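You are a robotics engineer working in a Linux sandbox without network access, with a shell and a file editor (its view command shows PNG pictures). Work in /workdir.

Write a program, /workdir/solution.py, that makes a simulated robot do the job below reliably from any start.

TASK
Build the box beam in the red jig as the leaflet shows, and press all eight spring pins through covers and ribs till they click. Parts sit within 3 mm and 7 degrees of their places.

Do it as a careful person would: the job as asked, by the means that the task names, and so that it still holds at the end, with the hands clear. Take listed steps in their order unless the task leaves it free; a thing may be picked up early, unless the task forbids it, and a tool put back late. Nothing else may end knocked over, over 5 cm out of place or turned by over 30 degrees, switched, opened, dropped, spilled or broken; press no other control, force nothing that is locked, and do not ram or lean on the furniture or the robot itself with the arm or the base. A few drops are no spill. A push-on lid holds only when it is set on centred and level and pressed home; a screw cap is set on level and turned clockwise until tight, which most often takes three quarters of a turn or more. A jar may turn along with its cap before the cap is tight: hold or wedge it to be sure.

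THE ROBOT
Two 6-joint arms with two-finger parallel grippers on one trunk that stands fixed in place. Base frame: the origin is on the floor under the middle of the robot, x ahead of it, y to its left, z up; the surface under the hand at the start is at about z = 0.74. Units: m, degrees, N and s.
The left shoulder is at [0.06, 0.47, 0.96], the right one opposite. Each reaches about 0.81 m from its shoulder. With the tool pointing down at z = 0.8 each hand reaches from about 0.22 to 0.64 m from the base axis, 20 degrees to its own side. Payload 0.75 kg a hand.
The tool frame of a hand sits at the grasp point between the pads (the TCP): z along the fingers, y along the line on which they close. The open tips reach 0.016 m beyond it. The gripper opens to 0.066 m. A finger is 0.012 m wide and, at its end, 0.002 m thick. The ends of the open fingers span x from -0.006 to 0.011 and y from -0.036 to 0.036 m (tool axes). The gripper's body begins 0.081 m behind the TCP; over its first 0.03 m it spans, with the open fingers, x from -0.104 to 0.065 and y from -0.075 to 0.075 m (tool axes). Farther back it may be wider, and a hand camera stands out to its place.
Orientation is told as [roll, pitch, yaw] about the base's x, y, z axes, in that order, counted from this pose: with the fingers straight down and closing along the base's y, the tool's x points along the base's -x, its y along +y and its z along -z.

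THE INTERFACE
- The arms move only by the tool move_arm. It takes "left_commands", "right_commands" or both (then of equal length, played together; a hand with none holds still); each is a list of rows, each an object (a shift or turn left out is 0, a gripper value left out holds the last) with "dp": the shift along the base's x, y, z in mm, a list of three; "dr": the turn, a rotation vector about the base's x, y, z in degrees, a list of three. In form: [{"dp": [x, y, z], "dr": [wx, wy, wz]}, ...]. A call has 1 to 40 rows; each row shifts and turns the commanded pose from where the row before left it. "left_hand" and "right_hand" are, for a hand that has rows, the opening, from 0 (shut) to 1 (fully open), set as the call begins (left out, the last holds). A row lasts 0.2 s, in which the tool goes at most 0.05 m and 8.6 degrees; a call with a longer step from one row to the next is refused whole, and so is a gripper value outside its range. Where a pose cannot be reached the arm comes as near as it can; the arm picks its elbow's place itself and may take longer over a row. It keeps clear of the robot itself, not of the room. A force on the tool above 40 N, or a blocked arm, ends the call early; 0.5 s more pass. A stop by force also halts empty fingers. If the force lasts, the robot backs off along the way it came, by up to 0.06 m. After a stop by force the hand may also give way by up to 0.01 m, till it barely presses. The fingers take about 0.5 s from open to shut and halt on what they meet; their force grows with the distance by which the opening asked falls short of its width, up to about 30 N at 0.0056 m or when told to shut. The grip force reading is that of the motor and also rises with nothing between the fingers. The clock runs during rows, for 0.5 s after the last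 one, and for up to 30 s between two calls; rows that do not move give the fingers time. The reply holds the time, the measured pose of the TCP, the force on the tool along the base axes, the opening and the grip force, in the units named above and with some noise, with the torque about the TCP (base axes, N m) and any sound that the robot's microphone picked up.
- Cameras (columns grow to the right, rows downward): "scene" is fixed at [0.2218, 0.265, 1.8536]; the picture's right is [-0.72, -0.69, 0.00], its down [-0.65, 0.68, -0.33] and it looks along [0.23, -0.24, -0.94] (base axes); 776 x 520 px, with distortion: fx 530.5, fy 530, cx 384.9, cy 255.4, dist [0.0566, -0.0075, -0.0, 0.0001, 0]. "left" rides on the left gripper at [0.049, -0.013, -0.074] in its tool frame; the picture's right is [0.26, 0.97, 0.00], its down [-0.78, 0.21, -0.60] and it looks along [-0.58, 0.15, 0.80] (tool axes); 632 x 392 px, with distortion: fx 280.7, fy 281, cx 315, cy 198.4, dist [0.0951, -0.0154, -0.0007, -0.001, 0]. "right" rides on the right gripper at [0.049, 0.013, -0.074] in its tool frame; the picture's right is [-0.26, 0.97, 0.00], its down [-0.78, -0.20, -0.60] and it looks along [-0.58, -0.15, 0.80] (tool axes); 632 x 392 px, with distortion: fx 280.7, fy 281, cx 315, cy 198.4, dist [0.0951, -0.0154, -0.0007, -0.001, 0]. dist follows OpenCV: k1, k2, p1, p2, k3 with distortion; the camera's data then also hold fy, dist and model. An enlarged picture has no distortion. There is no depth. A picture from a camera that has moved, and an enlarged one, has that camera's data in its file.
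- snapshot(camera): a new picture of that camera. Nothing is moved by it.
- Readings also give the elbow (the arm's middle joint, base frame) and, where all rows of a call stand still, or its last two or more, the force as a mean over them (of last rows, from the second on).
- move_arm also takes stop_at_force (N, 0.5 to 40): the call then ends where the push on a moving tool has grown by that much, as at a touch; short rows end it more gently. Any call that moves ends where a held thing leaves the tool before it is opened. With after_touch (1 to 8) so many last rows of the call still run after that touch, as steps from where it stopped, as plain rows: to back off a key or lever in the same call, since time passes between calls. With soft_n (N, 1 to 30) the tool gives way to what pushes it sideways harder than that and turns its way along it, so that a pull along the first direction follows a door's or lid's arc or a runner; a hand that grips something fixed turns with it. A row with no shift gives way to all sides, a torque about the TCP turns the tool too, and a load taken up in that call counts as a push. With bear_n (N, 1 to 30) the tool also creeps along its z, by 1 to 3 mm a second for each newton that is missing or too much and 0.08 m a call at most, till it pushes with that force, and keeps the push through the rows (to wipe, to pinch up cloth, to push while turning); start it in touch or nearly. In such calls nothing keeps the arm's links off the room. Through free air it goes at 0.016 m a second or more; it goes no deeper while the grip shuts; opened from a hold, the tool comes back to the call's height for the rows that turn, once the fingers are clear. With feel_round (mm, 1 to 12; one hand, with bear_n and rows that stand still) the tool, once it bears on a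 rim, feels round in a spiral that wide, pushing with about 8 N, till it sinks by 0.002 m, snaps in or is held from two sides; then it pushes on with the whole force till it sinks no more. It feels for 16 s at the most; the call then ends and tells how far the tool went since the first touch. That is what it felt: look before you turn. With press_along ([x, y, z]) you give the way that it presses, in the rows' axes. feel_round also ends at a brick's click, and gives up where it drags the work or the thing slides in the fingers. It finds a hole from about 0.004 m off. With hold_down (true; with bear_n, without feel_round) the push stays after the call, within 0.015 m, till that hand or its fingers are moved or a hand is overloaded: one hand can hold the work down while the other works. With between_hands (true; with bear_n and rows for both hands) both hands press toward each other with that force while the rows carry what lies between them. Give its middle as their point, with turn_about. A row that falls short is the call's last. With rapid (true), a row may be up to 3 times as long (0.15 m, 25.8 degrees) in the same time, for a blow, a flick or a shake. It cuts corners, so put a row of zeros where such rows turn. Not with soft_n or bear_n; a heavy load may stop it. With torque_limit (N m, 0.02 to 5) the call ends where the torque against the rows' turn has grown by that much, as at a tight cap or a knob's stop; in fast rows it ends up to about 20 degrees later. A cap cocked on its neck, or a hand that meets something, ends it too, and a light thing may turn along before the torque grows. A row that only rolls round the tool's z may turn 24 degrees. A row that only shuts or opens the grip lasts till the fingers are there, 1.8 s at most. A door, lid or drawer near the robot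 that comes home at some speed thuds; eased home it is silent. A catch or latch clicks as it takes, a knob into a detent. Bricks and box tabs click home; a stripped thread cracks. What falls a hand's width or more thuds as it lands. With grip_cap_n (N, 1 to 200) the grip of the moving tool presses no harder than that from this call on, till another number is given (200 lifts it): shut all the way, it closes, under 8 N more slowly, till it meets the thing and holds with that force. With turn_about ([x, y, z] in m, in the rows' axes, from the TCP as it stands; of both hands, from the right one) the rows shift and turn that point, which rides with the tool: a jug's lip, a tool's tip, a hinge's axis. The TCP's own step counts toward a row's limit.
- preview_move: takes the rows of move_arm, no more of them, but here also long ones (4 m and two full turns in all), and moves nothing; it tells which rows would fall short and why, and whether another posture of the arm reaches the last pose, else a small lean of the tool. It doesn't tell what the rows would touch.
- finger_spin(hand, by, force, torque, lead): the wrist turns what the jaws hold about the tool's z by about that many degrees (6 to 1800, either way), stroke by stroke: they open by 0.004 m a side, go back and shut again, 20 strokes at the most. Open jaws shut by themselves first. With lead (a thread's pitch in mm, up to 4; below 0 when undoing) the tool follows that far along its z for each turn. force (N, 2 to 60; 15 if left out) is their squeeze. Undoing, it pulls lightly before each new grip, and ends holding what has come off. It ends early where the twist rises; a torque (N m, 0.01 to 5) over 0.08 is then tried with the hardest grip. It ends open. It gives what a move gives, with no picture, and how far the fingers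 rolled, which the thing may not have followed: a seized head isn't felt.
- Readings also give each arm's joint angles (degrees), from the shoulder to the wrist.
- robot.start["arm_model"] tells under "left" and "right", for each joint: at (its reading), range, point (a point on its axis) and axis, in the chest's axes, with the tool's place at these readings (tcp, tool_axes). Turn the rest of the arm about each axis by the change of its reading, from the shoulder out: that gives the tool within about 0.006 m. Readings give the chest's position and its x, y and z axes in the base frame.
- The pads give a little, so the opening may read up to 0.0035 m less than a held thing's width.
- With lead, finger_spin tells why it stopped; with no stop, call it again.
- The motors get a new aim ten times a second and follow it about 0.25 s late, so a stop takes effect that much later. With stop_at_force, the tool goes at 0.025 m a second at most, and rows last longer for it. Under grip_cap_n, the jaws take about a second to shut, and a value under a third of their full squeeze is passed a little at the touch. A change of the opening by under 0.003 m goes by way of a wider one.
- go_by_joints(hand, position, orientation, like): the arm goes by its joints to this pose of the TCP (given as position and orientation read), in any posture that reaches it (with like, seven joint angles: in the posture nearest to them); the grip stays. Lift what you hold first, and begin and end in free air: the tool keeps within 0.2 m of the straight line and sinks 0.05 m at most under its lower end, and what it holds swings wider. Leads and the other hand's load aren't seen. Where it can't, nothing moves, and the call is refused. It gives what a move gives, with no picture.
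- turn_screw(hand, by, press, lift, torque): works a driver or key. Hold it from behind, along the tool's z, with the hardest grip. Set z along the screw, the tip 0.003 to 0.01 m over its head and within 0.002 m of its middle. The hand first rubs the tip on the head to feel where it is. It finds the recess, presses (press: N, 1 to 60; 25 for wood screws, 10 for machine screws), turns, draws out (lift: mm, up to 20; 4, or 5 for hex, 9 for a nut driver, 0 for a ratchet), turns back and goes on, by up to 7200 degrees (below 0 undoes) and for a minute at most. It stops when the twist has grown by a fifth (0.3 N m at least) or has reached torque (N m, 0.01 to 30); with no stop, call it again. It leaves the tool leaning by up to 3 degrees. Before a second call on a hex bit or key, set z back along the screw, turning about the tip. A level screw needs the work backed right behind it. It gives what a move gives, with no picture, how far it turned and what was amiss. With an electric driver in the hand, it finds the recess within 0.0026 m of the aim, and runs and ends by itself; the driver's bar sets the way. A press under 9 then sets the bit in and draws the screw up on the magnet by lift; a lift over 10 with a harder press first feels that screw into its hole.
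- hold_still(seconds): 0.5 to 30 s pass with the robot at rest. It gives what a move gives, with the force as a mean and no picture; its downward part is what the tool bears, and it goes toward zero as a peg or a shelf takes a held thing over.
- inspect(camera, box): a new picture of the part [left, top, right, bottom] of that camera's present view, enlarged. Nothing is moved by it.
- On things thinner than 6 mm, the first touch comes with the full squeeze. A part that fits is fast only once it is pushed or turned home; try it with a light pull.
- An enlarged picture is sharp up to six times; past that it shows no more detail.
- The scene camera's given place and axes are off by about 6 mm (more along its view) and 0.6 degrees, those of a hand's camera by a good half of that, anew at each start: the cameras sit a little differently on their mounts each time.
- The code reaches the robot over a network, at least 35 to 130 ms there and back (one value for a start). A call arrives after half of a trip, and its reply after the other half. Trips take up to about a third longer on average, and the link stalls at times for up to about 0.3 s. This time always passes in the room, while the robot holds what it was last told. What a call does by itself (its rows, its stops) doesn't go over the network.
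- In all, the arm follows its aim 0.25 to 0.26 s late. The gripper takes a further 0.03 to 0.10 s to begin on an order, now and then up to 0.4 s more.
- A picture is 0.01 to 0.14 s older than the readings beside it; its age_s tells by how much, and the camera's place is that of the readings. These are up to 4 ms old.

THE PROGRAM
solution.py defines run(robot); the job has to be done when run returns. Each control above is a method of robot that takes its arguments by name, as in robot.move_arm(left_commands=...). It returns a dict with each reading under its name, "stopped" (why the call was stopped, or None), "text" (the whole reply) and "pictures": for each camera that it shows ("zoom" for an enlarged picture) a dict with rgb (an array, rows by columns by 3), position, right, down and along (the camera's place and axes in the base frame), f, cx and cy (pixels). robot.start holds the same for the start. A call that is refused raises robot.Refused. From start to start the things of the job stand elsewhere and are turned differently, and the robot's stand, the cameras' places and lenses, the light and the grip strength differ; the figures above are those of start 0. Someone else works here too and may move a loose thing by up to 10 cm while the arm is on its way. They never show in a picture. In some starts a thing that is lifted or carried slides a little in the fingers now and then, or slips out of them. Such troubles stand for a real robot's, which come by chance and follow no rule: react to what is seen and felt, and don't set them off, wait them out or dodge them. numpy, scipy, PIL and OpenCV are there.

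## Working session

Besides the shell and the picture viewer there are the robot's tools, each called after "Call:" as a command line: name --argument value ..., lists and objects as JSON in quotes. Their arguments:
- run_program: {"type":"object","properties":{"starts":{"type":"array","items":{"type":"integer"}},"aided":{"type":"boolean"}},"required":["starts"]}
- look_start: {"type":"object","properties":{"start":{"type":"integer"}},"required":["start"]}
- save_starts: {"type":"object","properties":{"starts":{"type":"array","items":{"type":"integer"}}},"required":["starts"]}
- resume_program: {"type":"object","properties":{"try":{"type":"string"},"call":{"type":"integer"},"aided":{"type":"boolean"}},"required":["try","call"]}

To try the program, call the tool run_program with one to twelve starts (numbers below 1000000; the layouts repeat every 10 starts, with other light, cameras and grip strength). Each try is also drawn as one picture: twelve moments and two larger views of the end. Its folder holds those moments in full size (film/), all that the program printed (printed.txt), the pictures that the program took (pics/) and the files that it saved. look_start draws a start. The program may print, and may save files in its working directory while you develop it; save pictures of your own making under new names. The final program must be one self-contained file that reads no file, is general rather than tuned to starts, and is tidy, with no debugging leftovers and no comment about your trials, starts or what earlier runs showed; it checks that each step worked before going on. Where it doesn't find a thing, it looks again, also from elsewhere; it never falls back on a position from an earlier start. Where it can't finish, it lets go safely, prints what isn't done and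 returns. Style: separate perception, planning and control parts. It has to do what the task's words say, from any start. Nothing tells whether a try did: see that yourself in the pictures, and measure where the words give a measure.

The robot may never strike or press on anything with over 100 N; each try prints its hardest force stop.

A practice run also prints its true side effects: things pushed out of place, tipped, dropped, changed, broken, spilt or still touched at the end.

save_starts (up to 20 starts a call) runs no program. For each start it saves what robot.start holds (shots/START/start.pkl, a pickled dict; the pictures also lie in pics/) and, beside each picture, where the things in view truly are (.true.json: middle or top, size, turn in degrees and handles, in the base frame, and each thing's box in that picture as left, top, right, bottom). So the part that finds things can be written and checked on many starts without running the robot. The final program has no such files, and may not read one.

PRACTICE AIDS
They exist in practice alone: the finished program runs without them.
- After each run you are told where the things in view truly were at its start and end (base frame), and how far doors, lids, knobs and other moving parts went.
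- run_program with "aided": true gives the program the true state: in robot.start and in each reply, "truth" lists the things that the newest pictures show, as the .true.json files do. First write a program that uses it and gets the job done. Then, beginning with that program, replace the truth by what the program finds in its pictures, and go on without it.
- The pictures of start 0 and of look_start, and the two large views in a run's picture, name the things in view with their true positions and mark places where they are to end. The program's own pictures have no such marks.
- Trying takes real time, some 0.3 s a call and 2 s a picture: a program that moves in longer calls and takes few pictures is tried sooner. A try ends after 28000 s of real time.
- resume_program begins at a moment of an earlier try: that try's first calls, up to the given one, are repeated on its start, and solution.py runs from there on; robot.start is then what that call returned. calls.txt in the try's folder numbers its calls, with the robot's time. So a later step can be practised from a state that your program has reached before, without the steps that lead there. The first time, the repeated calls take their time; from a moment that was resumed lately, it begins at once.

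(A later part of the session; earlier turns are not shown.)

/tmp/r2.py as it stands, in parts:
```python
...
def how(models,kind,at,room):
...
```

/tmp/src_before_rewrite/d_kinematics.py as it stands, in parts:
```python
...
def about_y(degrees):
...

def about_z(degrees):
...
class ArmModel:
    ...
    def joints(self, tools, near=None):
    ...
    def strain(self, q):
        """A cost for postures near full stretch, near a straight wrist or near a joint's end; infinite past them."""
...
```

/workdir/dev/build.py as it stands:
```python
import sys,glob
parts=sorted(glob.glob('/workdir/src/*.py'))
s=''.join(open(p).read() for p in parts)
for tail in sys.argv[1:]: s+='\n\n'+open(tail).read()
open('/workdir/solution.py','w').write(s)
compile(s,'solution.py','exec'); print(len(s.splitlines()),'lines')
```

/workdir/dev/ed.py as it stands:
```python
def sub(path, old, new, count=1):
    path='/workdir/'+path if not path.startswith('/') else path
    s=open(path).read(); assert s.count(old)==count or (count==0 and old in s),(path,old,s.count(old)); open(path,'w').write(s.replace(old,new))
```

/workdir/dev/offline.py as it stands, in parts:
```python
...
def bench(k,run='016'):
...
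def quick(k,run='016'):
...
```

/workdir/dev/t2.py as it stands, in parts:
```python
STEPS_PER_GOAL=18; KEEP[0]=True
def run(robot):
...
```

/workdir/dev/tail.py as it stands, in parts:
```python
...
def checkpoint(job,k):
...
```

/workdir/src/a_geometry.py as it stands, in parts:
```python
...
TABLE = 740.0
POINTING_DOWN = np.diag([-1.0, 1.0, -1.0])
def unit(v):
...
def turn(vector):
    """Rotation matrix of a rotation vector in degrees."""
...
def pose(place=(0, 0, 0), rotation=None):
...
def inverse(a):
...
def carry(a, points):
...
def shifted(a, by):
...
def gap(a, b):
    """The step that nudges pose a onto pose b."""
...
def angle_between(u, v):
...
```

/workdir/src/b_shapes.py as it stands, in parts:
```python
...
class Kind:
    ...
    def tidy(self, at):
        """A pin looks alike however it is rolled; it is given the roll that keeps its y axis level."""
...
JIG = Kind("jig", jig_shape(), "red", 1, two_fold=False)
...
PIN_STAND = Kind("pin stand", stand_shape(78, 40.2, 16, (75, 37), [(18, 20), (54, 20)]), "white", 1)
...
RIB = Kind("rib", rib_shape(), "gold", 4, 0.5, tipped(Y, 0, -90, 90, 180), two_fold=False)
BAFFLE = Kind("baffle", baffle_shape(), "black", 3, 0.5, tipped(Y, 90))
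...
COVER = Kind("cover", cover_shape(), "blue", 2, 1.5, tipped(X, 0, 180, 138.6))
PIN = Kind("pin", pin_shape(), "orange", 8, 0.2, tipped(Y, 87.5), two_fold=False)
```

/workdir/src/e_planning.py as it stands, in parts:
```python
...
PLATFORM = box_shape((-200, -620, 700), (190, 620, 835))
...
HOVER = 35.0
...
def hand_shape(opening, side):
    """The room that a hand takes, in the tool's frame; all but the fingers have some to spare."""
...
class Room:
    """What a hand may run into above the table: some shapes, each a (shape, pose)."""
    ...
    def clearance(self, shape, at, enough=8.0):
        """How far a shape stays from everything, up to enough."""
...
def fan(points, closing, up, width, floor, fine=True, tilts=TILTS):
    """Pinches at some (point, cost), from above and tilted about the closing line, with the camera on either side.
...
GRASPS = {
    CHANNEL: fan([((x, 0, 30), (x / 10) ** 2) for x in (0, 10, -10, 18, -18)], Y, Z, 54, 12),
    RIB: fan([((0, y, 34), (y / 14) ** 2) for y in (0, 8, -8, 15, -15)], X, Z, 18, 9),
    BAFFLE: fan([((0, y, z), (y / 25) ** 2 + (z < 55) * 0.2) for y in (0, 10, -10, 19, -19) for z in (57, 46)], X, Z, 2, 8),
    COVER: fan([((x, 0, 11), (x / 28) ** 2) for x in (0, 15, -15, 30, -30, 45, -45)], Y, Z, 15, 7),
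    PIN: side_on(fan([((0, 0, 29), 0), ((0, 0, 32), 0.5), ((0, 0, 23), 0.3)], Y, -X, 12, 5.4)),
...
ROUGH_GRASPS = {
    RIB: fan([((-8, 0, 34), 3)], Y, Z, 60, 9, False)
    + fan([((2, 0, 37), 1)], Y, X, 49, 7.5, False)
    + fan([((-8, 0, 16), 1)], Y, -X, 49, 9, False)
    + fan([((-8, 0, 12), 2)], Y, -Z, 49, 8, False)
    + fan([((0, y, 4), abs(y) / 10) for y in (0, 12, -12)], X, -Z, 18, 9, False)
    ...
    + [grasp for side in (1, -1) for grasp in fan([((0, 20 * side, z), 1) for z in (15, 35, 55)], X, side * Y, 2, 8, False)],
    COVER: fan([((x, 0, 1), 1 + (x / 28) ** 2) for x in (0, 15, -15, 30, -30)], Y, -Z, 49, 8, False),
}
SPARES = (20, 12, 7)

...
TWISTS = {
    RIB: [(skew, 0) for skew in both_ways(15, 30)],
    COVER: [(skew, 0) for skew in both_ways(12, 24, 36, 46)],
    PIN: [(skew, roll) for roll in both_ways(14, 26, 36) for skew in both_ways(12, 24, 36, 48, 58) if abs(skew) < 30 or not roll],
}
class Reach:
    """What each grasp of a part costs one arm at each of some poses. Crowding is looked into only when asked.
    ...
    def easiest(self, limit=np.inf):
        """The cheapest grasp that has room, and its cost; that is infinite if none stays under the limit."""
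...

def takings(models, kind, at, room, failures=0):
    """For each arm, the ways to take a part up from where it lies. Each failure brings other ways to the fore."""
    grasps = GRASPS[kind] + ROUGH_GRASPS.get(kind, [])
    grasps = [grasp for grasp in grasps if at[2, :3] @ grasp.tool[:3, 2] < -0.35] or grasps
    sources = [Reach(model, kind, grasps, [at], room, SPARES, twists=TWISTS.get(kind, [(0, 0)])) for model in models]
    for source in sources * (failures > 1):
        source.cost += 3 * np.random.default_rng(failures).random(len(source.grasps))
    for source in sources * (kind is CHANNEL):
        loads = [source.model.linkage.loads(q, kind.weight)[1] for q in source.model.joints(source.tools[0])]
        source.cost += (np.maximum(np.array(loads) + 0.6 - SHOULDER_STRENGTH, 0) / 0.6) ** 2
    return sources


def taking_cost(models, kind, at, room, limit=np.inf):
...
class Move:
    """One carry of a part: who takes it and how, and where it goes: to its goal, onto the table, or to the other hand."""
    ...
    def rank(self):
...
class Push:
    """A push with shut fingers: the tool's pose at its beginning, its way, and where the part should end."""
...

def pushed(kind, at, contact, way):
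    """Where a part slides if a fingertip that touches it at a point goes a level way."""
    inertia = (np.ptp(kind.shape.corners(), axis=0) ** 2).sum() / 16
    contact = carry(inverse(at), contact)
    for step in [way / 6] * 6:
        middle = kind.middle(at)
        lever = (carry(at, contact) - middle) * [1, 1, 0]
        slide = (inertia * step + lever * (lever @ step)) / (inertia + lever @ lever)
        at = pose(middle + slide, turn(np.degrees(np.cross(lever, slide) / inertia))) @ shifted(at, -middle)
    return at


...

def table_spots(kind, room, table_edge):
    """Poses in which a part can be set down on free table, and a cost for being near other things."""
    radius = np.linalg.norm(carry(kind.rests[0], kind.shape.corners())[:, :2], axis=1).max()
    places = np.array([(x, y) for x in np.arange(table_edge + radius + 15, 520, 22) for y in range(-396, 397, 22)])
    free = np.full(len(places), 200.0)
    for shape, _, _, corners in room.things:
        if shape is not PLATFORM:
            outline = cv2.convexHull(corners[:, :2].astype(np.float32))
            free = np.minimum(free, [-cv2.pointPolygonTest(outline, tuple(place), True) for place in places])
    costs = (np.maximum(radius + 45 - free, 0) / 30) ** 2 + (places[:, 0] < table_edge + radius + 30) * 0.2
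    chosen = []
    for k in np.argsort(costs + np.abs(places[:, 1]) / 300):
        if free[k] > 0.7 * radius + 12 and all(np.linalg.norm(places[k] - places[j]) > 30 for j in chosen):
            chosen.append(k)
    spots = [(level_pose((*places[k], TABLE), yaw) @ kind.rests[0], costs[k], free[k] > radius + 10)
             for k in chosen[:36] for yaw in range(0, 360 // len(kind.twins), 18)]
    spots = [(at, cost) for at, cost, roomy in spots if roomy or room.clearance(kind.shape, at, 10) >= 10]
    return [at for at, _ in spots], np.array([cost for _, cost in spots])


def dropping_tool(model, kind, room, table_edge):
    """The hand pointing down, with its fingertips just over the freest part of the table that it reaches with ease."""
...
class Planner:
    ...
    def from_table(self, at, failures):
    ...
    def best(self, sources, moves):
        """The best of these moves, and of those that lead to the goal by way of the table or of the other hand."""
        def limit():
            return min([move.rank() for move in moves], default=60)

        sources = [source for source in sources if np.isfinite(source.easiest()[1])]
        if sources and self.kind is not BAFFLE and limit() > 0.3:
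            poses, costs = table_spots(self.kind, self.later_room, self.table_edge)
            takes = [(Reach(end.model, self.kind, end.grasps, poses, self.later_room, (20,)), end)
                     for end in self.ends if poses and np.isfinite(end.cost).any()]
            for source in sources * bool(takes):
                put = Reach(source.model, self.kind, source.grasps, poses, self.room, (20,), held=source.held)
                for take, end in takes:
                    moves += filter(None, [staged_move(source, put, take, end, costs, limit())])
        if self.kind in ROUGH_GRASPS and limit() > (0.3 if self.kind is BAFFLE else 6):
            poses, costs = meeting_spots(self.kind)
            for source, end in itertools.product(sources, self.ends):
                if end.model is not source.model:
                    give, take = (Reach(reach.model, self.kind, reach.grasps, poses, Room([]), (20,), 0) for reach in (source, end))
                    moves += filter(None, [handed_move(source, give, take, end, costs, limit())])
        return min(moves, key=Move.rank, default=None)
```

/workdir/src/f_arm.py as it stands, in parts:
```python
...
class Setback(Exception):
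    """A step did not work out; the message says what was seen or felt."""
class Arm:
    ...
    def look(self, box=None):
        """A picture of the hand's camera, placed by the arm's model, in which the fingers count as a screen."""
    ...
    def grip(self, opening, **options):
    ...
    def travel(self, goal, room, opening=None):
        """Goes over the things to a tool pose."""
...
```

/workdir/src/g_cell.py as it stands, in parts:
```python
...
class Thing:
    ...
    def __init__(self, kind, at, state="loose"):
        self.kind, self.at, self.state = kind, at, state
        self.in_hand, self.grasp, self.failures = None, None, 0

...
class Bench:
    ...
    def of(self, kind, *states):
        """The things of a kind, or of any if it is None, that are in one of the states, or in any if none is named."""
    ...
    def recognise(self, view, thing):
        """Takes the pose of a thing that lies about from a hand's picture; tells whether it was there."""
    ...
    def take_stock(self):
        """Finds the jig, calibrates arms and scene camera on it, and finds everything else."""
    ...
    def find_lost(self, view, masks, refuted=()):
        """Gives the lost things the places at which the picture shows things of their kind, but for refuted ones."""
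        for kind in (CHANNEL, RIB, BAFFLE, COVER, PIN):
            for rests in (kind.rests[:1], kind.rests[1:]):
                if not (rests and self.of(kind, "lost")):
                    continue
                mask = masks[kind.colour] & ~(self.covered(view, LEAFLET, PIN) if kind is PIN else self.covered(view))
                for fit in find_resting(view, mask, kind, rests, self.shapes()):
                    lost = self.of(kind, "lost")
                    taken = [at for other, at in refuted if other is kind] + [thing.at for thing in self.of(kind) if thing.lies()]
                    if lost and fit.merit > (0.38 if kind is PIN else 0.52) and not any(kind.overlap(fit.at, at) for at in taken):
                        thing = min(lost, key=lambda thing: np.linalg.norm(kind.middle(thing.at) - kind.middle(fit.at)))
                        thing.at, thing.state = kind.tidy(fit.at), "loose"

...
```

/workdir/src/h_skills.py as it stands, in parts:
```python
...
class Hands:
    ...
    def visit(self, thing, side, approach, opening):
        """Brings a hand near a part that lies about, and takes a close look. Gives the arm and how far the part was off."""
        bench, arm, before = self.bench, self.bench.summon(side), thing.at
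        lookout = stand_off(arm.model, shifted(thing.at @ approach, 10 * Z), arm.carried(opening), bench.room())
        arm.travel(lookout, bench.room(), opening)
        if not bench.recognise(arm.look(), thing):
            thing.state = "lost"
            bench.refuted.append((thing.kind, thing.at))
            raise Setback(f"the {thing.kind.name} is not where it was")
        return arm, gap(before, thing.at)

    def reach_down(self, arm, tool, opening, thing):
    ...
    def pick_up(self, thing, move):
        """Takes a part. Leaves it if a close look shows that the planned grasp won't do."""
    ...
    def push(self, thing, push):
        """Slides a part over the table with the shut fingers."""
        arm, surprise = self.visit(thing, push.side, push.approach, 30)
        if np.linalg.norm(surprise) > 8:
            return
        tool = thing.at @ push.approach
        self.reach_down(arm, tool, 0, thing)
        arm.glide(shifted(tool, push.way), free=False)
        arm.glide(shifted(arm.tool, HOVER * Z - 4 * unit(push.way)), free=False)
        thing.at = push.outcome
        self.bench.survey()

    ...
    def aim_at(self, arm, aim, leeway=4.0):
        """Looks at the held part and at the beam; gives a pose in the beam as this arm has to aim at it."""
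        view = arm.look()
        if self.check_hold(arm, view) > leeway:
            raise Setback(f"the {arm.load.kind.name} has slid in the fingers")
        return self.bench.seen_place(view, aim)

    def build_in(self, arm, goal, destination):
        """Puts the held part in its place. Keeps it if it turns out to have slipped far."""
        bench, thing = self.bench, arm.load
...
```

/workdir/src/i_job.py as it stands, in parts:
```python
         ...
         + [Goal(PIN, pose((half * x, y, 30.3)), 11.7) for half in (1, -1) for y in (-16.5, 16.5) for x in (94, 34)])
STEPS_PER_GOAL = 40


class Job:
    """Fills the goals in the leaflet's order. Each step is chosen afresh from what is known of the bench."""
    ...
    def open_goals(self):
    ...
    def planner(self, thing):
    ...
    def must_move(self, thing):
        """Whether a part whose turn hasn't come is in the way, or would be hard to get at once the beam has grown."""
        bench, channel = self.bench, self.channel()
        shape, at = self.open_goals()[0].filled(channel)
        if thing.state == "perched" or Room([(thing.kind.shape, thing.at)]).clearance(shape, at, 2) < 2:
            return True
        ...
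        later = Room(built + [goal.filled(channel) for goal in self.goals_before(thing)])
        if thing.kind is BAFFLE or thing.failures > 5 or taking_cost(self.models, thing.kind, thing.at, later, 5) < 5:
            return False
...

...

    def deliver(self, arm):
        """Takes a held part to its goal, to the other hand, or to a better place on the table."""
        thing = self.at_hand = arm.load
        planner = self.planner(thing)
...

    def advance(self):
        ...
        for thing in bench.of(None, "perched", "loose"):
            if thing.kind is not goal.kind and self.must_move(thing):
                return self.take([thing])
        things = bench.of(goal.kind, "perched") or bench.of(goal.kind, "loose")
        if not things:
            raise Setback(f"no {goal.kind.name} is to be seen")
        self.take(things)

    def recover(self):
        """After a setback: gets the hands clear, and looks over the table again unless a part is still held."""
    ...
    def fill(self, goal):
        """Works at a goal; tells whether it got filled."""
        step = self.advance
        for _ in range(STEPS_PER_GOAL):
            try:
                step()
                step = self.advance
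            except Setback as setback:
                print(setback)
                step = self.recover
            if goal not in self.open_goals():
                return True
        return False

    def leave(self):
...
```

View /tmp/lay.png

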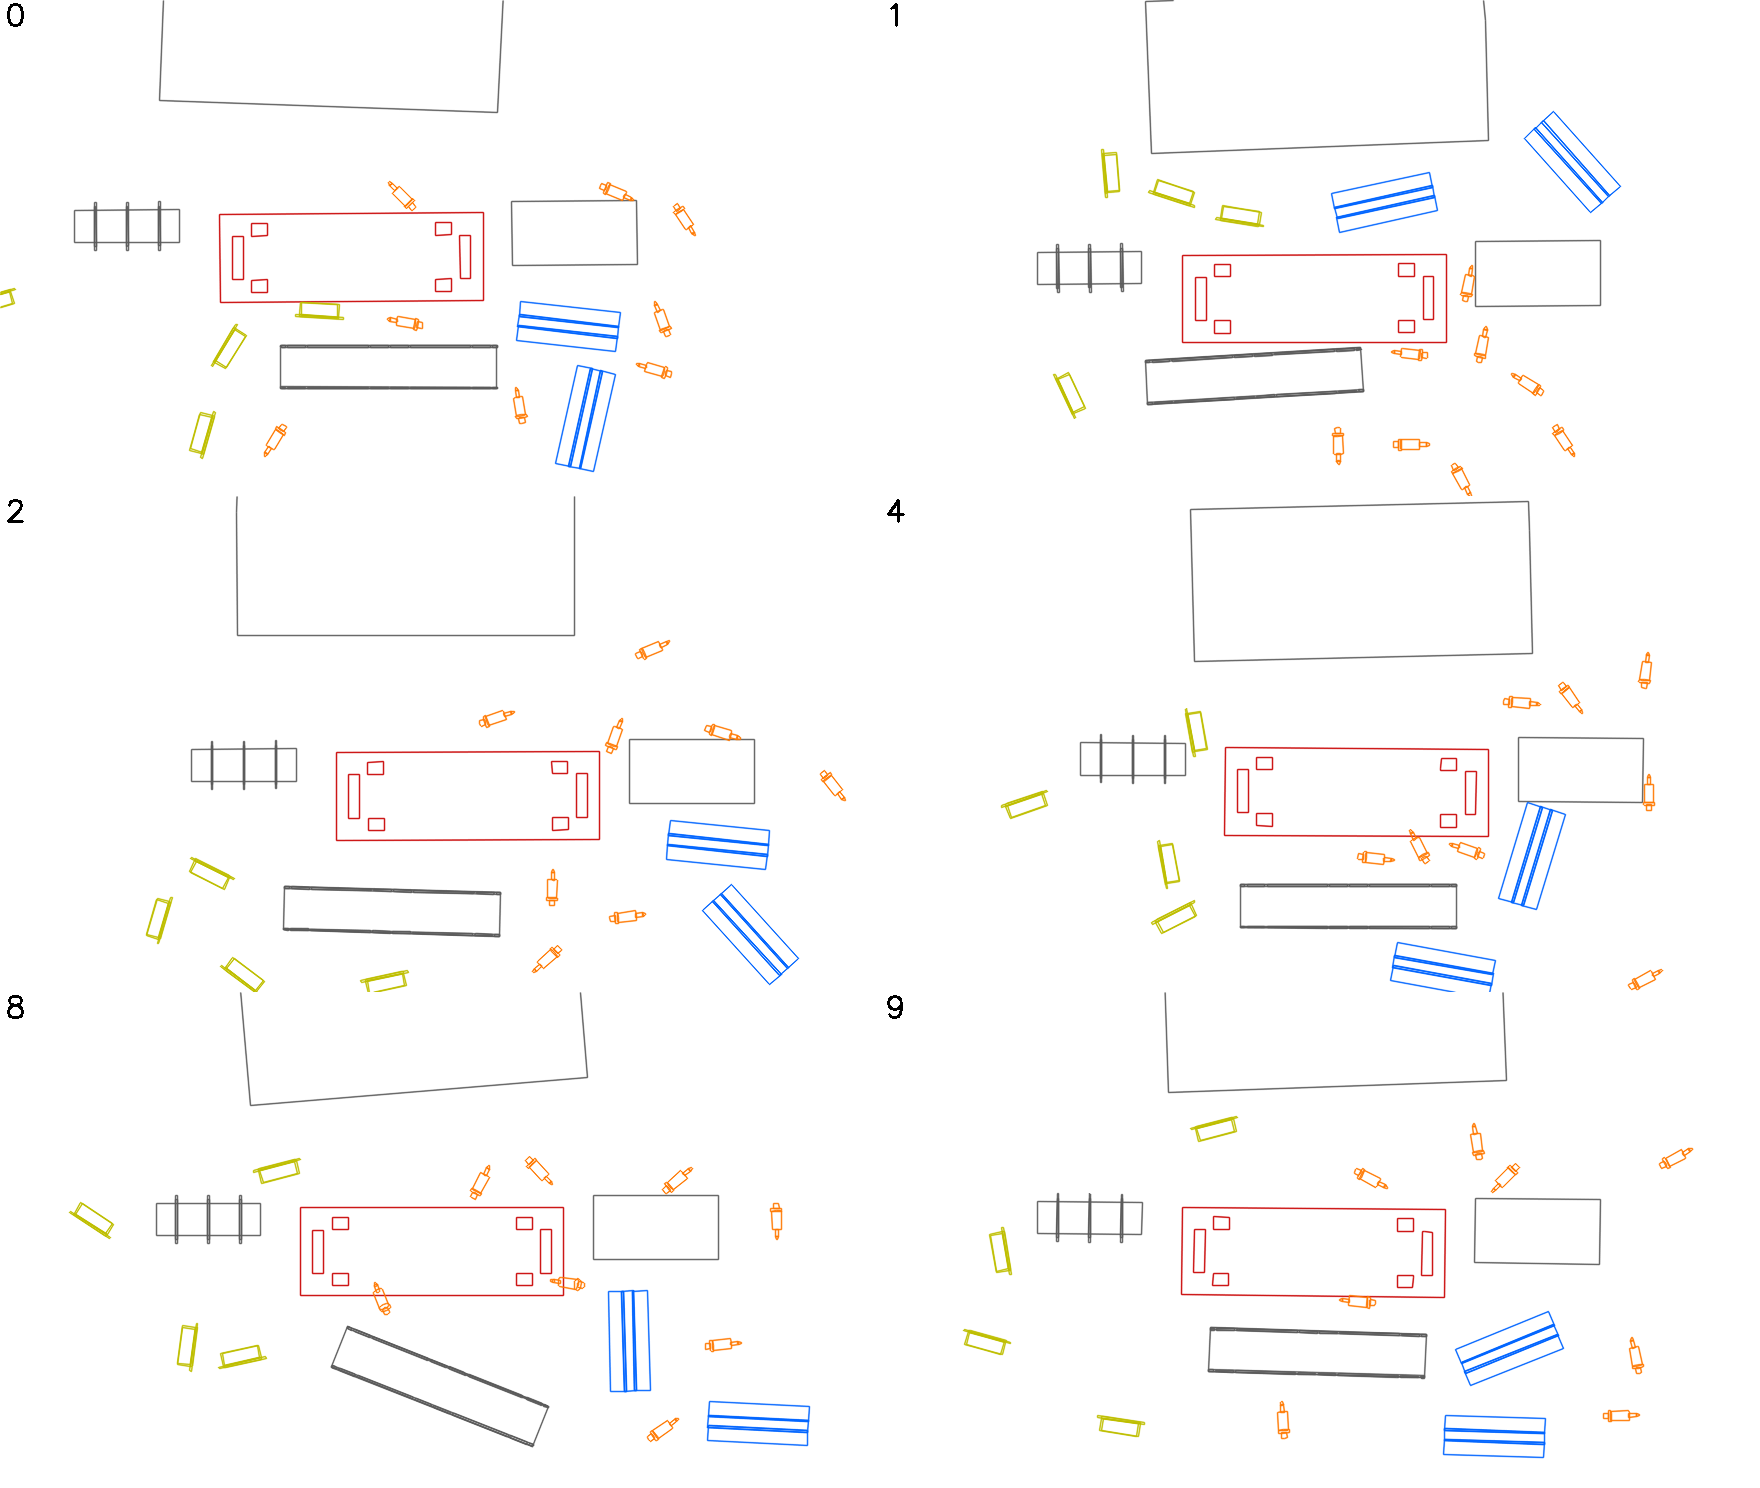

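```bash
cd /workdir && python3 - <<'E'
import sys; sys.path.insert(0,'dev')
from ed import sub
P='src/e_planning.py'
s=open(P).read()
a=s.index('def pushed(kind'); b=s.index('def table_spots(')
new='''def pushed(kind, at, room, contact, way):
    """Where a part slides if a fingertip that touches it at a point goes a level way; None if it would jam."""
    inertia = (np.ptp(kind.shape.corners(), axis=0) ** 2).sum() / 16
    contact = carry(inverse(at), contact)
    for step in [way / 6] * 6:
        middle = kind.middle(at)
        lever = (carry(at, contact) - middle) * [1, 1, 0]
        slide = (inertia * step + lever * (lever @ step)) / (inertia + lever @ lever)
        at = pose(middle + slide, turn(np.degrees(np.cross(lever, slide) / inertia))) @ shifted(at, -middle)
    asides = [0 * way] + [length * about_z(angle) @ unit(way) for length in (3, 7) for angle in (0, 45, -45, 90, -90)]
    return next((shifted(at, aside) for aside in asides if room.clearance(kind.shape, shifted(at, aside), 1) > -0.5), None)


def pushing_tools(model, contact):
    """Poses of the shut hand in which its fingertips are over a point, and as low as that point."""
    away = contact - model.linkage.shoulder
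    rotations = np.array([about_z(np.degrees(np.arctan2(away[1], away[0])) + swing) @ about_y(-tilt) @ POINTING_DOWN @ about_z(roll)
                          for tilt in (0, 12, 22, 30, 37, 43, 49, 55) for swing in range(-60, 61, 15) if tilt or not swing
                          for roll in range(-150, 151, 30)])
    tips = hand_shape(0, model.side).solids[0][:4] @ rotations.transpose(0, 2, 1)
    return np.array([pose(contact - [*tip.mean(0)[:2], tip[:, 2].min()], rotation) for tip, rotation in zip(tips, rotations)])


def push_start(model, kind, at, room, contact, way):
    """The best pose of the shut hand beside a point of a part from which it can go that way, and its cost."""
    hand, own, tools = hand_shape(0, model.side), Room([(kind.shape, at)]), pushing_tools(model, contact)
    costs = sum(model.strain(model.joints(pose(by) @ tools)) for by in (-8 * unit(way), way, HOVER * Z)) / 3
    costs[(tools[:, 2, :3] @ hand.corners().T).min(1) + tools[:, 2, 3] < TABLE] = np.inf
    choices = [(np.inf, 0, None)]
    for k in [k for k in np.argsort(costs + np.arange(len(tools)) / 400)[:90] if costs[k] < 9]:
        starts = (shifted(tools[k], -back * unit(way)) for back in (4, 6, 9, 13, 18))
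        start = next((start for start in starts if all(own.clearance(hand, shifted(start, rise * Z), 2) > 1.2 for rise in (0, 8, 20))), None)
        least = 0 if start is None else 4
        for by in (0 * Z, 8 * Z, 20 * Z, way / 2, way, way + 8 * Z):
            least = min(least, room.clearance(hand, shifted(start, by), 4)) if least > 0.5 else 0
        if least > 0.5:
            choices.append((costs[k] / 2 + (4 - least) ** 2 / 4, k, start))
            if least > 3 or len(choices) > 8:
                break
    cost, _, start = min(choices)
    return cost, start


def freeing_push(models, kind, at, room, table_edge, tried=0):
    """A push that leaves a part where it can be taken well. After some have been tried, others are chosen."""
    corners = carry(at, kind.shape.corners())
    outline = np.insert(cv2.convexHull(corners[:, :2].astype(np.float32))[:, 0], 2, corners[:, 2].min(), axis=1)
    contacts, options, pushes = [], [], []
    for a, b in zip(outline, np.roll(outline, -1, 0)):
        for contact in np.linspace(a, b, int(np.linalg.norm(b - a) / 10) + 3)[1:-1]:
            if all(np.linalg.norm(contact - other) > 0.12 * np.ptp(outline, axis=0).max() for other, _ in contacts):
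                contacts.append((contact, unit(np.cross(Z, b - a))))
    for (contact, inward), swing in itertools.product(contacts, (0, 25, -25, 45, -45)):
        outcomes = []
        for length in (12, 22, 35, 55):
            way = length * about_z(swing) @ inward
            outcome = pushed(kind, at, room, contact, way)
            if outcome is None or abs(gap(at, outcome)[5]) > 65 or kind.middle(outcome)[0] < table_edge + 40:
                break
            sources = takings(models, kind, outcome, room, twisted=False)
            ease = min(min((source.cost + source.own).min() for source in sources), 9)
            outcomes.append((ease - room.clearance(kind.shape, outcome, 20) / 4 + length / 30 + abs(swing) / 40, length, way, outcome))
        options += [(score, len(options), contact, way, outcome) for score, _, way, outcome in sorted(outcomes)[:1]]
    for _, _, contact, way, outcome in sorted(options):
        for model, height in itertools.product(models, (1.5, 6)[:1 + (np.ptp(corners[:, 2]) > 10)]):
            cost, start = push_start(model, kind, at, room, contact + height * Z, way)
            if start is not None:
                cost += min(taking_cost(models, kind, outcome, room, 7), 9)
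                pushes.append((cost, len(pushes), Push(model.side, inverse(at) @ start, way + 4 * unit(way), outcome)))
                break
        if len(pushes) >= 8 + tried or sum(cost < 3 for cost, *_ in pushes) > tried:
            break
    return sorted(pushes)[tried % len(pushes)][2] if pushes else None


'''
s=s[:a]+new+s[b:]
open(P,'w').write(s)
sub(P,'def takings(models, kind, at, room, failures=0):','def takings(models, kind, at, room, failures=0, twisted=True):')
sub(P,'''    sources = [Reach(model, kind, grasps, [at], room, SPARES, twists=TWISTS.get(kind, [(0, 0)])) for model in models]''',
'''    twists = TWISTS[kind] if twisted and kind in TWISTS else [(0, 0)]
    sources = [Reach(model, kind, grasps, [at], room, SPARES, twists=twists) for model in models]''')
sub(P,'''    COVER: fan([((x, 0, 1), 1 + (x / 28) ** 2) for x in (0, 15, -15, 30, -30)], Y, -Z, 49, 8, False),
''','''    COVER: fan([((x, 0, 1), 1 + (x / 28) ** 2) for x in (0, 15, -15, 30, -30)], Y, -Z, 49, 8, False),
    PIN: fan([((0, 0, 38), 2)], Y, -X, 14, 5.4, False) + fan([((0, 0, 16), 2)], Y, -X, 12, 5.4, False),
''')
sub(P,'if self.kind in ROUGH_GRASPS and limit()','if self.kind in (RIB, BAFFLE, COVER) and limit()')
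E
python3 dev/build.py; cat > /tmp/r3.py <<'E'
import sys; sys.path.insert(0,'/workdir/dev'); sys.path.insert(0,'/tmp')
from r2 import *
for k in map(int,sys.argv[1:]):
    b=quick(k); C=b.of(JIG)[0].at@pose((0,0,10)); models=[a.model for a in b.arms]
    fixed=[(t.kind.shape,t.at) for t in b.things if t.state=='fixed']+[(PLATFORM,np.eye(4))]
    for th in b.things:
        if th.state!='loose' or th.kind is not PIN: continue
        room=Room(fixed)
        if taking_cost(models,th.kind,th.at,room,6)<6: continue
        at=th.at; s='%d %s %s'%(k,th.kind.middle(at).round(),how(models,PIN,at,room))
        for _ in range(3):
            t0=time.time(); p=freeing_push(models,th.kind,at,room,b.table_edge)
            if p is None: s+=' | push None %.1fs'%(time.time()-t0); break
            s+=' | push %s t%.0f h%.0f way %s move %s turn %.0f %.1fs -> %s'%(p.side,angle_between((at@p.approach)[:3,2],-Z),carry(at@p.approach,hand_shape(0,'left').corners())[:,2].min()-740,p.way[:2].round(),(th.kind.middle(p.outcome)-th.kind.middle(at))[:2].round(),gap(at,p.outcome)[5],time.time()-t0,how(models,PIN,p.outcome,room))
            at=p.outcome
            if taking_cost(models,PIN,at,room,6)<6: break
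        print(s,flush=True)
E
python3 /tmp/r3.py 0 1 2 3 4 > /tmp/o1 & python3 /tmp/r3.py 5 6 7 8 9 > /tmp/o2; wait; cat /tmp/o1 /tmp/o2; grep -h "PICK pin \[ *52[67]" runs/036_start11/printed.txt
```

```text
2537 lines
0 [ 639. -222.  746.] none | push right t22 h6 way [ -7. -59.] move [ -9. -54.] turn -6 4.6s -> 0.0 r t28 tw[0 0] o32
0 [636.  48. 747.] 10.5 l t37 tw[-12  36] o30 | push left t43 h6 way [-1. 39.] move [ 9. 15.] turn -59 0.9s -> 1.6 l t39 tw[0 0] o32
1 [ 526. -186.  746.] 9.9 r t36 tw[ 12 -36] o32 | push right t12 h1 way [-14.  -9.] move [-14.   3.] turn -14 6.9s -> 2.7 r t29 tw[0 0] o19
2 [ 583. -354.  746.] none | push right t0 h1 way [  2. -16.] move [ 4. -9.] turn -12 16.5s -> 4.7 r t49 tw[ 0 36] o32
4 [ 510. -411.  747.] 11.4 r t47 tw[  0 -36] o21 | push right t12 h1 way [-59.  -0.] move [-55.   0.] turn -1 1.1s -> 0.0 r t28 tw[0 0] o32
6 [623.  50. 746.] 7.7 l t44 tw[  0 -36] o24 | push left t43 h6 way [30. 51.] move [13. 49.] turn 38 2.4s -> 2.3 l t44 tw[0 0] o24
7 [ 789. -427.  746.] 8.7 r t49 tw[12 36] o30 | push right t55 h-2 way [-39.  -5.] move [-23.   5.] turn 62 1.4s -> 2.4 r t40 tw[0 0] o32
8 [643. -52. 747.] 6.8 r t38 tw[ 24 -26] o30 | push right t43 h5 way [ -3. -39.] move [  4. -29.] turn 52 1.0s -> 1.6 r t34 tw[0 0] o32
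PICK pin [ 526. -187.  746.] by right t3H o66.0 w45 sk12 cost 5.8 final False
```

```bash
cd /workdir && python3 - <<'E'
import sys; sys.path.insert(0,'dev')
from ed import sub
J='src/i_job.py'
s=open(J).read()
a=s.index('        if thing.kind is BAFFLE or thing.failures > 5'); b=s.index('    def deliver(')
new='''        if thing.kind is BAFFLE or thing.failures > 5:
            return False
        cost = taking_cost(self.models, thing.kind, thing.at, later, HARD_TAKING)
        return cost > HARD_TAKING or cost > 5 and taking_cost(self.models, thing.kind, thing.at, bench.room(thing), cost) < cost - 2

    def take(self, things):
        """Picks up the easiest of these parts; if that is hard or has failed, it is pushed free. False if neither can be done."""
        for thing in sorted(things, key=lambda thing: thing.failures):
            self.at_hand = thing
        moves = [(self.planner(thing).from_table(thing.at, thing.failures), thing) for thing in things]
        moves.sort(key=lambda pair: pair[0].rank() + 2 * pair[1].failures if pair[0] else 99 + pair[1].failures)
        for move, thing in moves:
            self.at_hand = thing
            hard = move is None or move.taking_cost > HARD_TAKING and thing.failures % 2 == 0 or thing.failures % 4 == 3
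            push = hard and thing.state == "loose" and freeing_push(
                self.models, thing.kind, thing.at, self.bench.room(thing), self.bench.table_edge, thing.failures // 2)
            if push:
                self.hands.push(thing, push)
            elif move:
                self.hands.pick_up(thing, move)
            if push or move:
                return True
        return False

'''
s=s[:a]+new+s[b:]
open(J,'w').write(s)
sub(J,'''        for thing in sorted(things, key=lambda thing: thing.failures):
            self.at_hand = thing
''','')
sub(J,'''            if thing.kind is not goal.kind and self.must_move(thing):
                return self.take([thing])
''','''            if thing.kind is not goal.kind and self.must_move(thing) and self.take([thing]):
                return
''')
sub(J,'''        self.take(things)
''','''        if not self.take(things):
            raise Setback(f"no hand gets at the {goal.kind.name}")
''')
sub(J,'STEPS_PER_GOAL = 40\n','STEPS_PER_GOAL, SETBACKS_PER_GOAL = 70, 14\nHARD_TAKING = 9.0\n')
sub(J,'''        step = self.advance
        for _ in range(STEPS_PER_GOAL):
            try:
                step()
                step = self.advance
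            except Setback as setback:
                print(setback)
                step = self.recover
            if goal not in self.open_goals():
                return True
        return False
''','''        step, setbacks = self.advance, 0
        for _ in range(STEPS_PER_GOAL):
            try:
                step()
                step = self.advance
            except (Setback, ValueError, cv2.error) as setback:
                print(setback)
                step, setbacks = self.recover, setbacks + 1
            if goal not in self.open_goals() or setbacks > SETBACKS_PER_GOAL:
                break
        return goal not in self.open_goals()
''')
H='src/h_skills.py'
sub(H,'''        if not bench.recognise(arm.look(), thing):
            thing.state = "lost"
''','''        view = arm.look()
        for stand in bench.of(PIN_STAND):
            if Room([(stand.kind.shape, stand.at)]).clearance(thing.kind.shape, thing.at, 25) < 25:
                bench.recognise(view, stand)
        if not bench.recognise(view, thing):
            thing.state = "lost"
''')
sub(H,'''        arm, surprise = self.visit(thing, push.side, push.approach, 30)
        if np.linalg.norm(surprise) > 8:
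            return
''','''        known, (arm, surprise) = thing.sighted, self.visit(thing, push.side, push.approach, 40)
        if np.linalg.norm(surprise) > (6 if known else 1):
            return
''')
sub(H,'''        thing.at = push.outcome
''','''        thing.at, thing.failures = push.outcome, thing.failures + 1
''')
sub(H,'''        return arm, gap(before, thing.at)
''','''        thing.sighted = True
        return arm, gap(before, thing.at)
''')
sub('src/g_cell.py','self.in_hand, self.grasp, self.failures = None, None, 0','self.in_hand, self.grasp, self.failures, self.sighted = None, None, 0, False')
sub('src/g_cell.py','thing.at, thing.state = kind.tidy(fit.at), "loose"','thing.at, thing.state, thing.sighted = kind.tidy(fit.at), "loose", False')
sub('dev/t2.py','STEPS_PER_GOAL=18;','SETBACKS_PER_GOAL=7;')
E
cat > dev/t3.py <<'E'
KEEP[0]=True
def attempt(job,f,*a):
    try: return f(*a)
    except Setback:
        try: job.recover()
        except Setback: pass
def settle(job,th,done,n=6):
    for _ in range(n):
        arm=next((a for a in job.bench.arms if a.load),None)
        if done(): return print('SETTLED',th.kind.name)
        if arm: attempt(job,job.deliver,arm)
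        elif th.state=='lost': attempt(job,job.bench.survey)
        else: attempt(job,job.take,[th])
    print('UNSETTLED' if not done() else 'SETTLED',th.kind.name)
def drop(job,th,place,rot,h):
    b=job.bench
    best=min((Move(s.easiest()[1],s,s.easiest()[0],None) for s in takings(job.models,th.kind,th.at,b.room(th)) if np.isfinite(s.easiest()[1])),key=Move.rank)
    attempt(job,job.hands.pick_up,th,best)
    arm=next((a for a in b.arms if a.load),None)
    if not arm: return
    spots=dropping_tool(arm.model,COVER,b.room(),b.table_edge)
    tool=pose(np.r_[spots[:2,3]+[15,0],740+h],about_z(place)@POINTING_DOWN@turn(rot))
    arm.travel(tool,b.room()); arm.grip(50); th.at=arm.tool@th.in_hand; th.state='lost'; arm.load=None
    print('DROPPED',th.kind.name,tool[:3,3]); attempt(job,b.survey); print('   now',th.state,th.at[2,:3])
def forced(job,th,twist):
    b=job.bench; best=None
    for m in job.models:
        s=Reach(m,PIN,GRASPS[PIN],[th.at],b.room(th),SPARES,twists=[(twist[0],twist[1]),(twist[0],-twist[1])]); i,c=s.easiest()
        if np.isfinite(c) and (best is None or c<best.cost): best=Move(c,s,i,None)
    if best is None: return print('no forced grasp')
    attempt(job,job.hands.pick_up,th,best)
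    arm=next((a for a in b.arms if a.load),None)
    if arm: print('HELD',f1(gap(inverse(th.grasp.tool),th.in_hand))); settle(job,th,lambda:th.state=='loose',3)
def run(robot):
    SPY[0]=spy=Spy(robot); t0=time.time()
    try:
        job=Job(spy); b=job.bench; b.take_stock(); print(' '.join('%s%s%s'%(t.kind.name[:3],t.kind.middle(t.at).round().astype(int),'LOST' if t.state=='lost' else '') for t in b.things)); checkpoint(job,0)
        QUIET[0]=False; k=int(os.getcwd().split('start')[-1])%10
        easy=lambda th: th.state=='loose' and taking_cost(job.models,th.kind,th.at,b.room(th),3)<3
        pins=b.of(PIN,'loose'); good=[p for p in pins if easy(p)]
        for th in pins:
            if th not in good and taking_cost(job.models,th.kind,th.at,b.room(th),6)>6: print('### hard pin'); settle(job,th,lambda:easy(th))
        for th,tw in zip(good,[(0,36),(12,26)]): print('### forced',tw); forced(job,th,tw)
        checkpoint(job,0)
        th=min(b.of(RIB,'loose'),key=lambda t:t.at[0,3]); print('### rib')
        drop(job,th,90*(k%4>1),[(45,0,0),(-45,0,0)][k//2%2],75); checkpoint(job,0); settle(job,th,lambda:th.state=='loose' and th.at[2,2]>0.99)
        th=b.of(BAFFLE,'loose')[0]; print('### baffle')
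        drop(job,th,30*k,(15,0,0),100); checkpoint(job,0); settle(job,th,lambda:th.state=='held' and th.grasp.fine)
        print('RESULT calls',spy.n,'real %.0f'%(time.time()-t0))
    except Exception: traceback.print_exc(file=sys.stdout)
    finally: print('\n'*3000)
E
python3 dev/build.py; (time python3 /tmp/q.py 0 6) > /tmp/o1 2>&1 & (time python3 /tmp/q.py 2 7) > /tmp/o2 2>&1; wait; cat /tmp/o1 /tmp/o2 | cut -c1-330
```

```text
2547 lines
layout 0 jig [558.12 110.49 750.  ]
 | PUSH [ 639. -222.] [  0. -16.   0.] | PUSH [636.  48.] [-1. 39.  0.] | pin(645,63) 3.4 l t44L o32 w12 sk[0 0] -> (414,374) | cha(421,64) 0.1 l t37L o66.0 w54 sk[0 0] -> goal t37L z30 24s
 | rib(503,558) 0.0 l t25L o38 w18 sk[0 0] -> goal t25L z34 2s
 | rib(338,298) 0.0 l t15H o38 w18 sk[0 0] -> goal t15H z34 2s
 | rib(492,151) 2.1 l t25L o38 w18 sk[0 0] -> goal t25L z34 2s
 | rib(445,263) 1.9 l t15H o38 w18 sk[0 0] -> (357,0) | rib(357,0) 1.9 l t42L o38 w18 sk[0 0] -> goal t42L z34 4s
 | baf(597,351) 0.0 l t15L o22 w2 sk[0 0] -> goal t15L z57 2s
 | baf(597,391) 0.3 l t25L o22 w2 sk[0 0] -> goal t25L z57 2s
 | baf(597,431) 1.3 l t25L o22 w2 sk[0 0] -> hand -> goal t52H z57 4s
 | cov(357,-182) 0.2 r t42L o35 w15 sk[0 0] -> (371,88) | cov(371,88) 0.0 l t25L o35 w15 sk[0 0] -> goal t25L z11 4s
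 | cov(472,-160) 0.8 r t42L o35 w15 sk[0 0] -> (371,88) | cov(371,88) 0.5 l t42L o35 w15 sk[0 0] -> goal t42L z11 3s
 | pin(329,207) 1.5 l t39H o32 w12 sk[0 0] -> goal t48L z32 4s
 | pin(414,374) 1.2 l t40H o32 w12 sk[0 0] -> goal t48L z32 4s
 | pin(418,-267) 0.3 r t18H o32 w12 sk[0 0] -> (414,-22) | pin(414,-22) 0.3 l t40H o32 w12 sk[0 0] -> goal t48L z29 7s
 | pin(374,-99) 0.0 r t18H o32 w12 sk[0 0] -> (414,-22) | pin(414,-22) 0.0 l t40H o32 w12 sk[0 0] -> goal t48L z29 6s
 | pin(477,44) 2.5 r t39H o32 w12 sk[0 0] -> goal t48L z32 2s
 | pin(482,-277) 1.2 r t18H o32 w12 sk[0 0] -> (414,-22) | pin(414,-22) 1.2 l t40H o32 w12 sk[0 0] -> goal t48L z32 4s
 | pin(605,-307) 0.1 r t18H o32 w12 sk[0 0] -> (414,-22) | pin(414,-22) 0.0 l t40H o32 w12 sk[0 0] -> goal t48L z29 3s
 | pin(640,-236) 5.0 r t55L o34 w14 sk[ 0 26] -> (371,-110) | pin(371,-110) 0.2 l t34H o32 w12 sk[0 0] -> goal t53L z29 1s
layout 6 jig [551.58 108.94 750.  ]
 | pin(623,50) 8.8 l t44L o21 w14 sk[  0 -36] -> (472,374) | cha(418,97) 0.2 l t37L o66.0 w54 sk[0 0] -> goal t37L z30 2s
 | rib(348,309) 0.0 l t15H o38 w18 sk[0 0] -> goal t15H z34 1s
 | rib(324,15) 0.0 l t15L o38 w18 sk[0 0] -> goal t15L z34 1s
 | rib(452,293) 0.2 l t25H o38 w18 sk[0 0] -> goal t25H z34 1s
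 | rib(713,334) 3.3 l t32L o38 w18 sk[0 0] -> goal t32L z34 1s
 | baf(594,349) 0.0 l t15L o22 w2 sk[0 0] -> goal t15L z57 1s
 | baf(594,389) 0.4 l t15L o22 w2 sk[0 0] -> goal t15L z57 1s
 | baf(594,429) 1.6 l t25L o22 w2 sk[0 0] -> hand -> goal t52H z57 2s
 | cov(477,-270) 0.0 r t15L o35 w15 sk[0 0] -> (385,0) | cov(385,0) 0.0 l t25L o35 w15 sk[0 0] -> goal t25L z11 2s
 | cov(355,-209) 0.6 r t0L o35 w15 sk[0 0] -> (385,0) | cov(385,0) 0.3 l t42L o35 w15 sk[0 0] -> goal t42L z11 2s
 | pin(472,374) 1.7 l t40H o32 w12 sk[0 0] -> goal t48L z32 5s
 | pin(455,-149) 1.3 r t22H o32 w12 sk[0 0] -> (407,22) | pin(407,22) 1.3 l t40H o32 w12 sk[0 0] -> goal t48L z32 10s
 | pin(609,-325) 0.3 r t12H o32 w12 sk[0 0] -> (407,-22) | pin(407,-22) 0.3 l t40H o32 w12 sk[0 0] -> goal t48L z29 8s
 | pin(285,-111) 0.1 r t18H o32 w12 sk[0 0] -> (340,44) | pin(340,44) 0.1 l t34H o32 w12 sk[0 0] -> goal t53L z29 7s
 | pin(381,-131) 1.3 r t12H o32 w12 sk[0 0] -> (362,-88) | pin(362,-88) 1.3 l t40H o32 w12 sk[0 0] -> goal t48L z32 7s
 | pin(488,-92) 1.2 r t18H o32 w12 sk[0 0] -> (407,-88) | pin(407,-88) 1.2 l t40H o32 w12 sk[0 0] -> goal t48L z32 5s
 | pin(677,-291) 1.9 r t31H o32 w12 sk[ 0 14] -> (362,-44) | pin(362,-44) 0.1 r t34H o32 w12 sk[0 0] -> goal t53L z29 3s
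 | pin(485,88) 2.8 l t26H o32 w12 sk[  0 -26] -> (362,22) | pin(362,22) 0.0 l t40H o32 w12 sk[0 0] -> goal t48L z29 1s

real	2m20.028s
user	2m10.747s
sys	0m7.269s
layout 2 jig [504.98 -35.05 750.  ]
 | PUSH [ 583. -354.] [  2. -16.   0.] | pin(603,-71) 5.4 r t38H o32 w12 sk[  0 -26] -> (295,-286) | cha(361,60) 1.6 l t37H o66.0 w54 sk[0 0] -> goal t37H z30 32s
 | rib(281,245) 0.7 l t42L o38 w18 sk[0 0] -> goal t42L z34 2s
 | rib(407,288) 0.0 l t25L o38 w18 sk[0 0] -> goal t25L z34 1s
 | rib(351,352) 0.0 l t15H o38 w18 sk[0 0] -> (370,0) | rib(370,0) 0.0 r t25L o38 w18 sk[0 0] -> goal t25L z34 5s
 | rib(272,68) 0.0 r t15L o38 w18 sk[0 0] -> goal t15L z34 1s
 | baf(544,205) 0.0 l t15H o22 w2 sk[0 0] -> goal t15H z57 1s
 | baf(544,245) 2.4 l t52H o22 w2 sk[0 0] -> goal t52H z57 2s
 | baf(544,285) 1.6 l t25H o22 w2 sk[0 0] -> hand -> goal t52L z57 3s
 | cov(444,-347) 0.2 r t47L o35 w15 sk[0 0] -> goal t47L z11 1s
 | cov(332,-388) 0.0 r t25H o35 w15 sk[0 0] -> goal t25H z11 1s
 | pin(300,-133) 2.4 r t39H o32 w12 sk[0 0] -> goal t48L z32 4s
 | pin(354,-235) 1.2 r t39H o32 w12 sk[0 0] -> goal t48L z32 4s
 | pin(295,-286) 0.3 r t40H o32 w12 sk[0 0] -> goal t48L z29 3s
 | pin(517,-492) 0.1 r t34H o32 w12 sk[0 0] -> goal t53L z29 3s
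 | pin(390,-141) 2.3 r t34H o32 w12 sk[0 0] -> goal t53L z32 3s
 | pin(581,-219) 2.4 r t12H o19 w12 sk[0 0] -> (317,0) | pin(317,0) 1.2 r t40H o32 w12 sk[0 0] -> goal t48L z32 6s
 | pin(689,-267) 3.0 r t28H o32 w12 sk[  0 -26] -> (317,0) | pin(317,0) 0.0 r t40H o32 w12 sk[0 0] -> goal t48L z29 4s
 | pin(588,-363) 3.9 r t12L o21 w14 sk[0 0] -> (317,0) | pin(317,0) 0.0 r t40H o32 w12 sk[0 0] -> goal t48L z29 2s
layout 7 jig [559.81 -89.18 750.  ]
 | cha(378,-30) 0.9 r t25H o66.0 w54 sk[0 0] -> goal t25H z30 0s
 | rib(564,308) 0.4 l t15L o38 w18 sk[0 0] -> (355,0) | rib(355,0) 0.4 r t42L o38 w18 sk[0 0] -> goal t42L z34 5s
 | rib(511,256) 3.9 l t47L o38 w18 sk[0 0] -> goal t47L z34 2s
 | rib(430,303) 0.0 l t15H o38 w18 sk[0 0] -> (399,0) | rib(399,0) 0.0 r t25L o38 w18 sk[0 0] -> goal t25L z34 2s
 | rib(528,139) 0.3 l t37L o30 w18 sk[0 0] -> (355,0) | rib(355,0) 0.0 r t15L o38 w18 sk[0 0] -> goal t15L z34 1s
 | baf(596,153) 0.3 l t42H o22 w2 sk[0 0] -> goal t42H z57 0s
 | baf(596,193) 0.5 l t25H o22 w2 sk[0 0] -> hand -> goal t52L z57 4s
 | baf(595,233) 1.6 l t25H o22 w2 sk[0 0] -> hand -> goal t52L z57 3s
 | cov(464,-342) 0.9 r t47L o35 w15 sk[0 0] -> goal t47L z11 0s
 | cov(390,-386) 0.0 r t32H o35 w15 sk[0 0] -> goal t32H z11 0s
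 | pin(372,-261) 2.0 r t34H o32 w12 sk[0 0] -> goal t53L z32 4s
 | pin(324,-207) 1.3 r t39H o32 w12 sk[0 0] -> goal t48L z32 4s
 | pin(483,-65) 0.0 r t42H o32 w12 sk[0 0] -> goal t53L z29 3s
 | pin(456,-155) 0.0 r t12H o32 w12 sk[0 0] -> (346,0) | pin(346,0) 0.0 r t40H o32 w12 sk[0 0] -> goal t48L z29 6s
 | pin(536,-278) 1.4 r t12H o32 w12 sk[0 0] -> (346,0) | pin(346,0) 1.3 r t40H o32 w12 sk[0 0] -> goal t48L z32 5s
 | pin(637,-213) 4.5 r t28L o32 w12 sk[  0 -26] -> (346,0) | pin(346,0) 1.2 r t40H o32 w12 sk[0 0] -> goal t48L z32 3s
 | pin(715,-304) 3.9 r t26L o32 w12 sk[ 0 26] -> (368,-22) | pin(368,-22) 0.1 r t40H o32 w12 sk[0 0] -> goal t48L z29 2s
 | pin(789,-427) 8.1 r t51L o30 w12 sk[24 26] -> (346,-44) | pin(346,-44) 0.0 r t40H o32 w12 sk[0 0] -> goal t48L z29 1s

real	2m4.441s
user	1m54.823s
sys	0m7.542s
```

```bash
cd /workdir && python3 dev/build.py dev/tail.py dev/t3.py
```

```text
2713 lines
```

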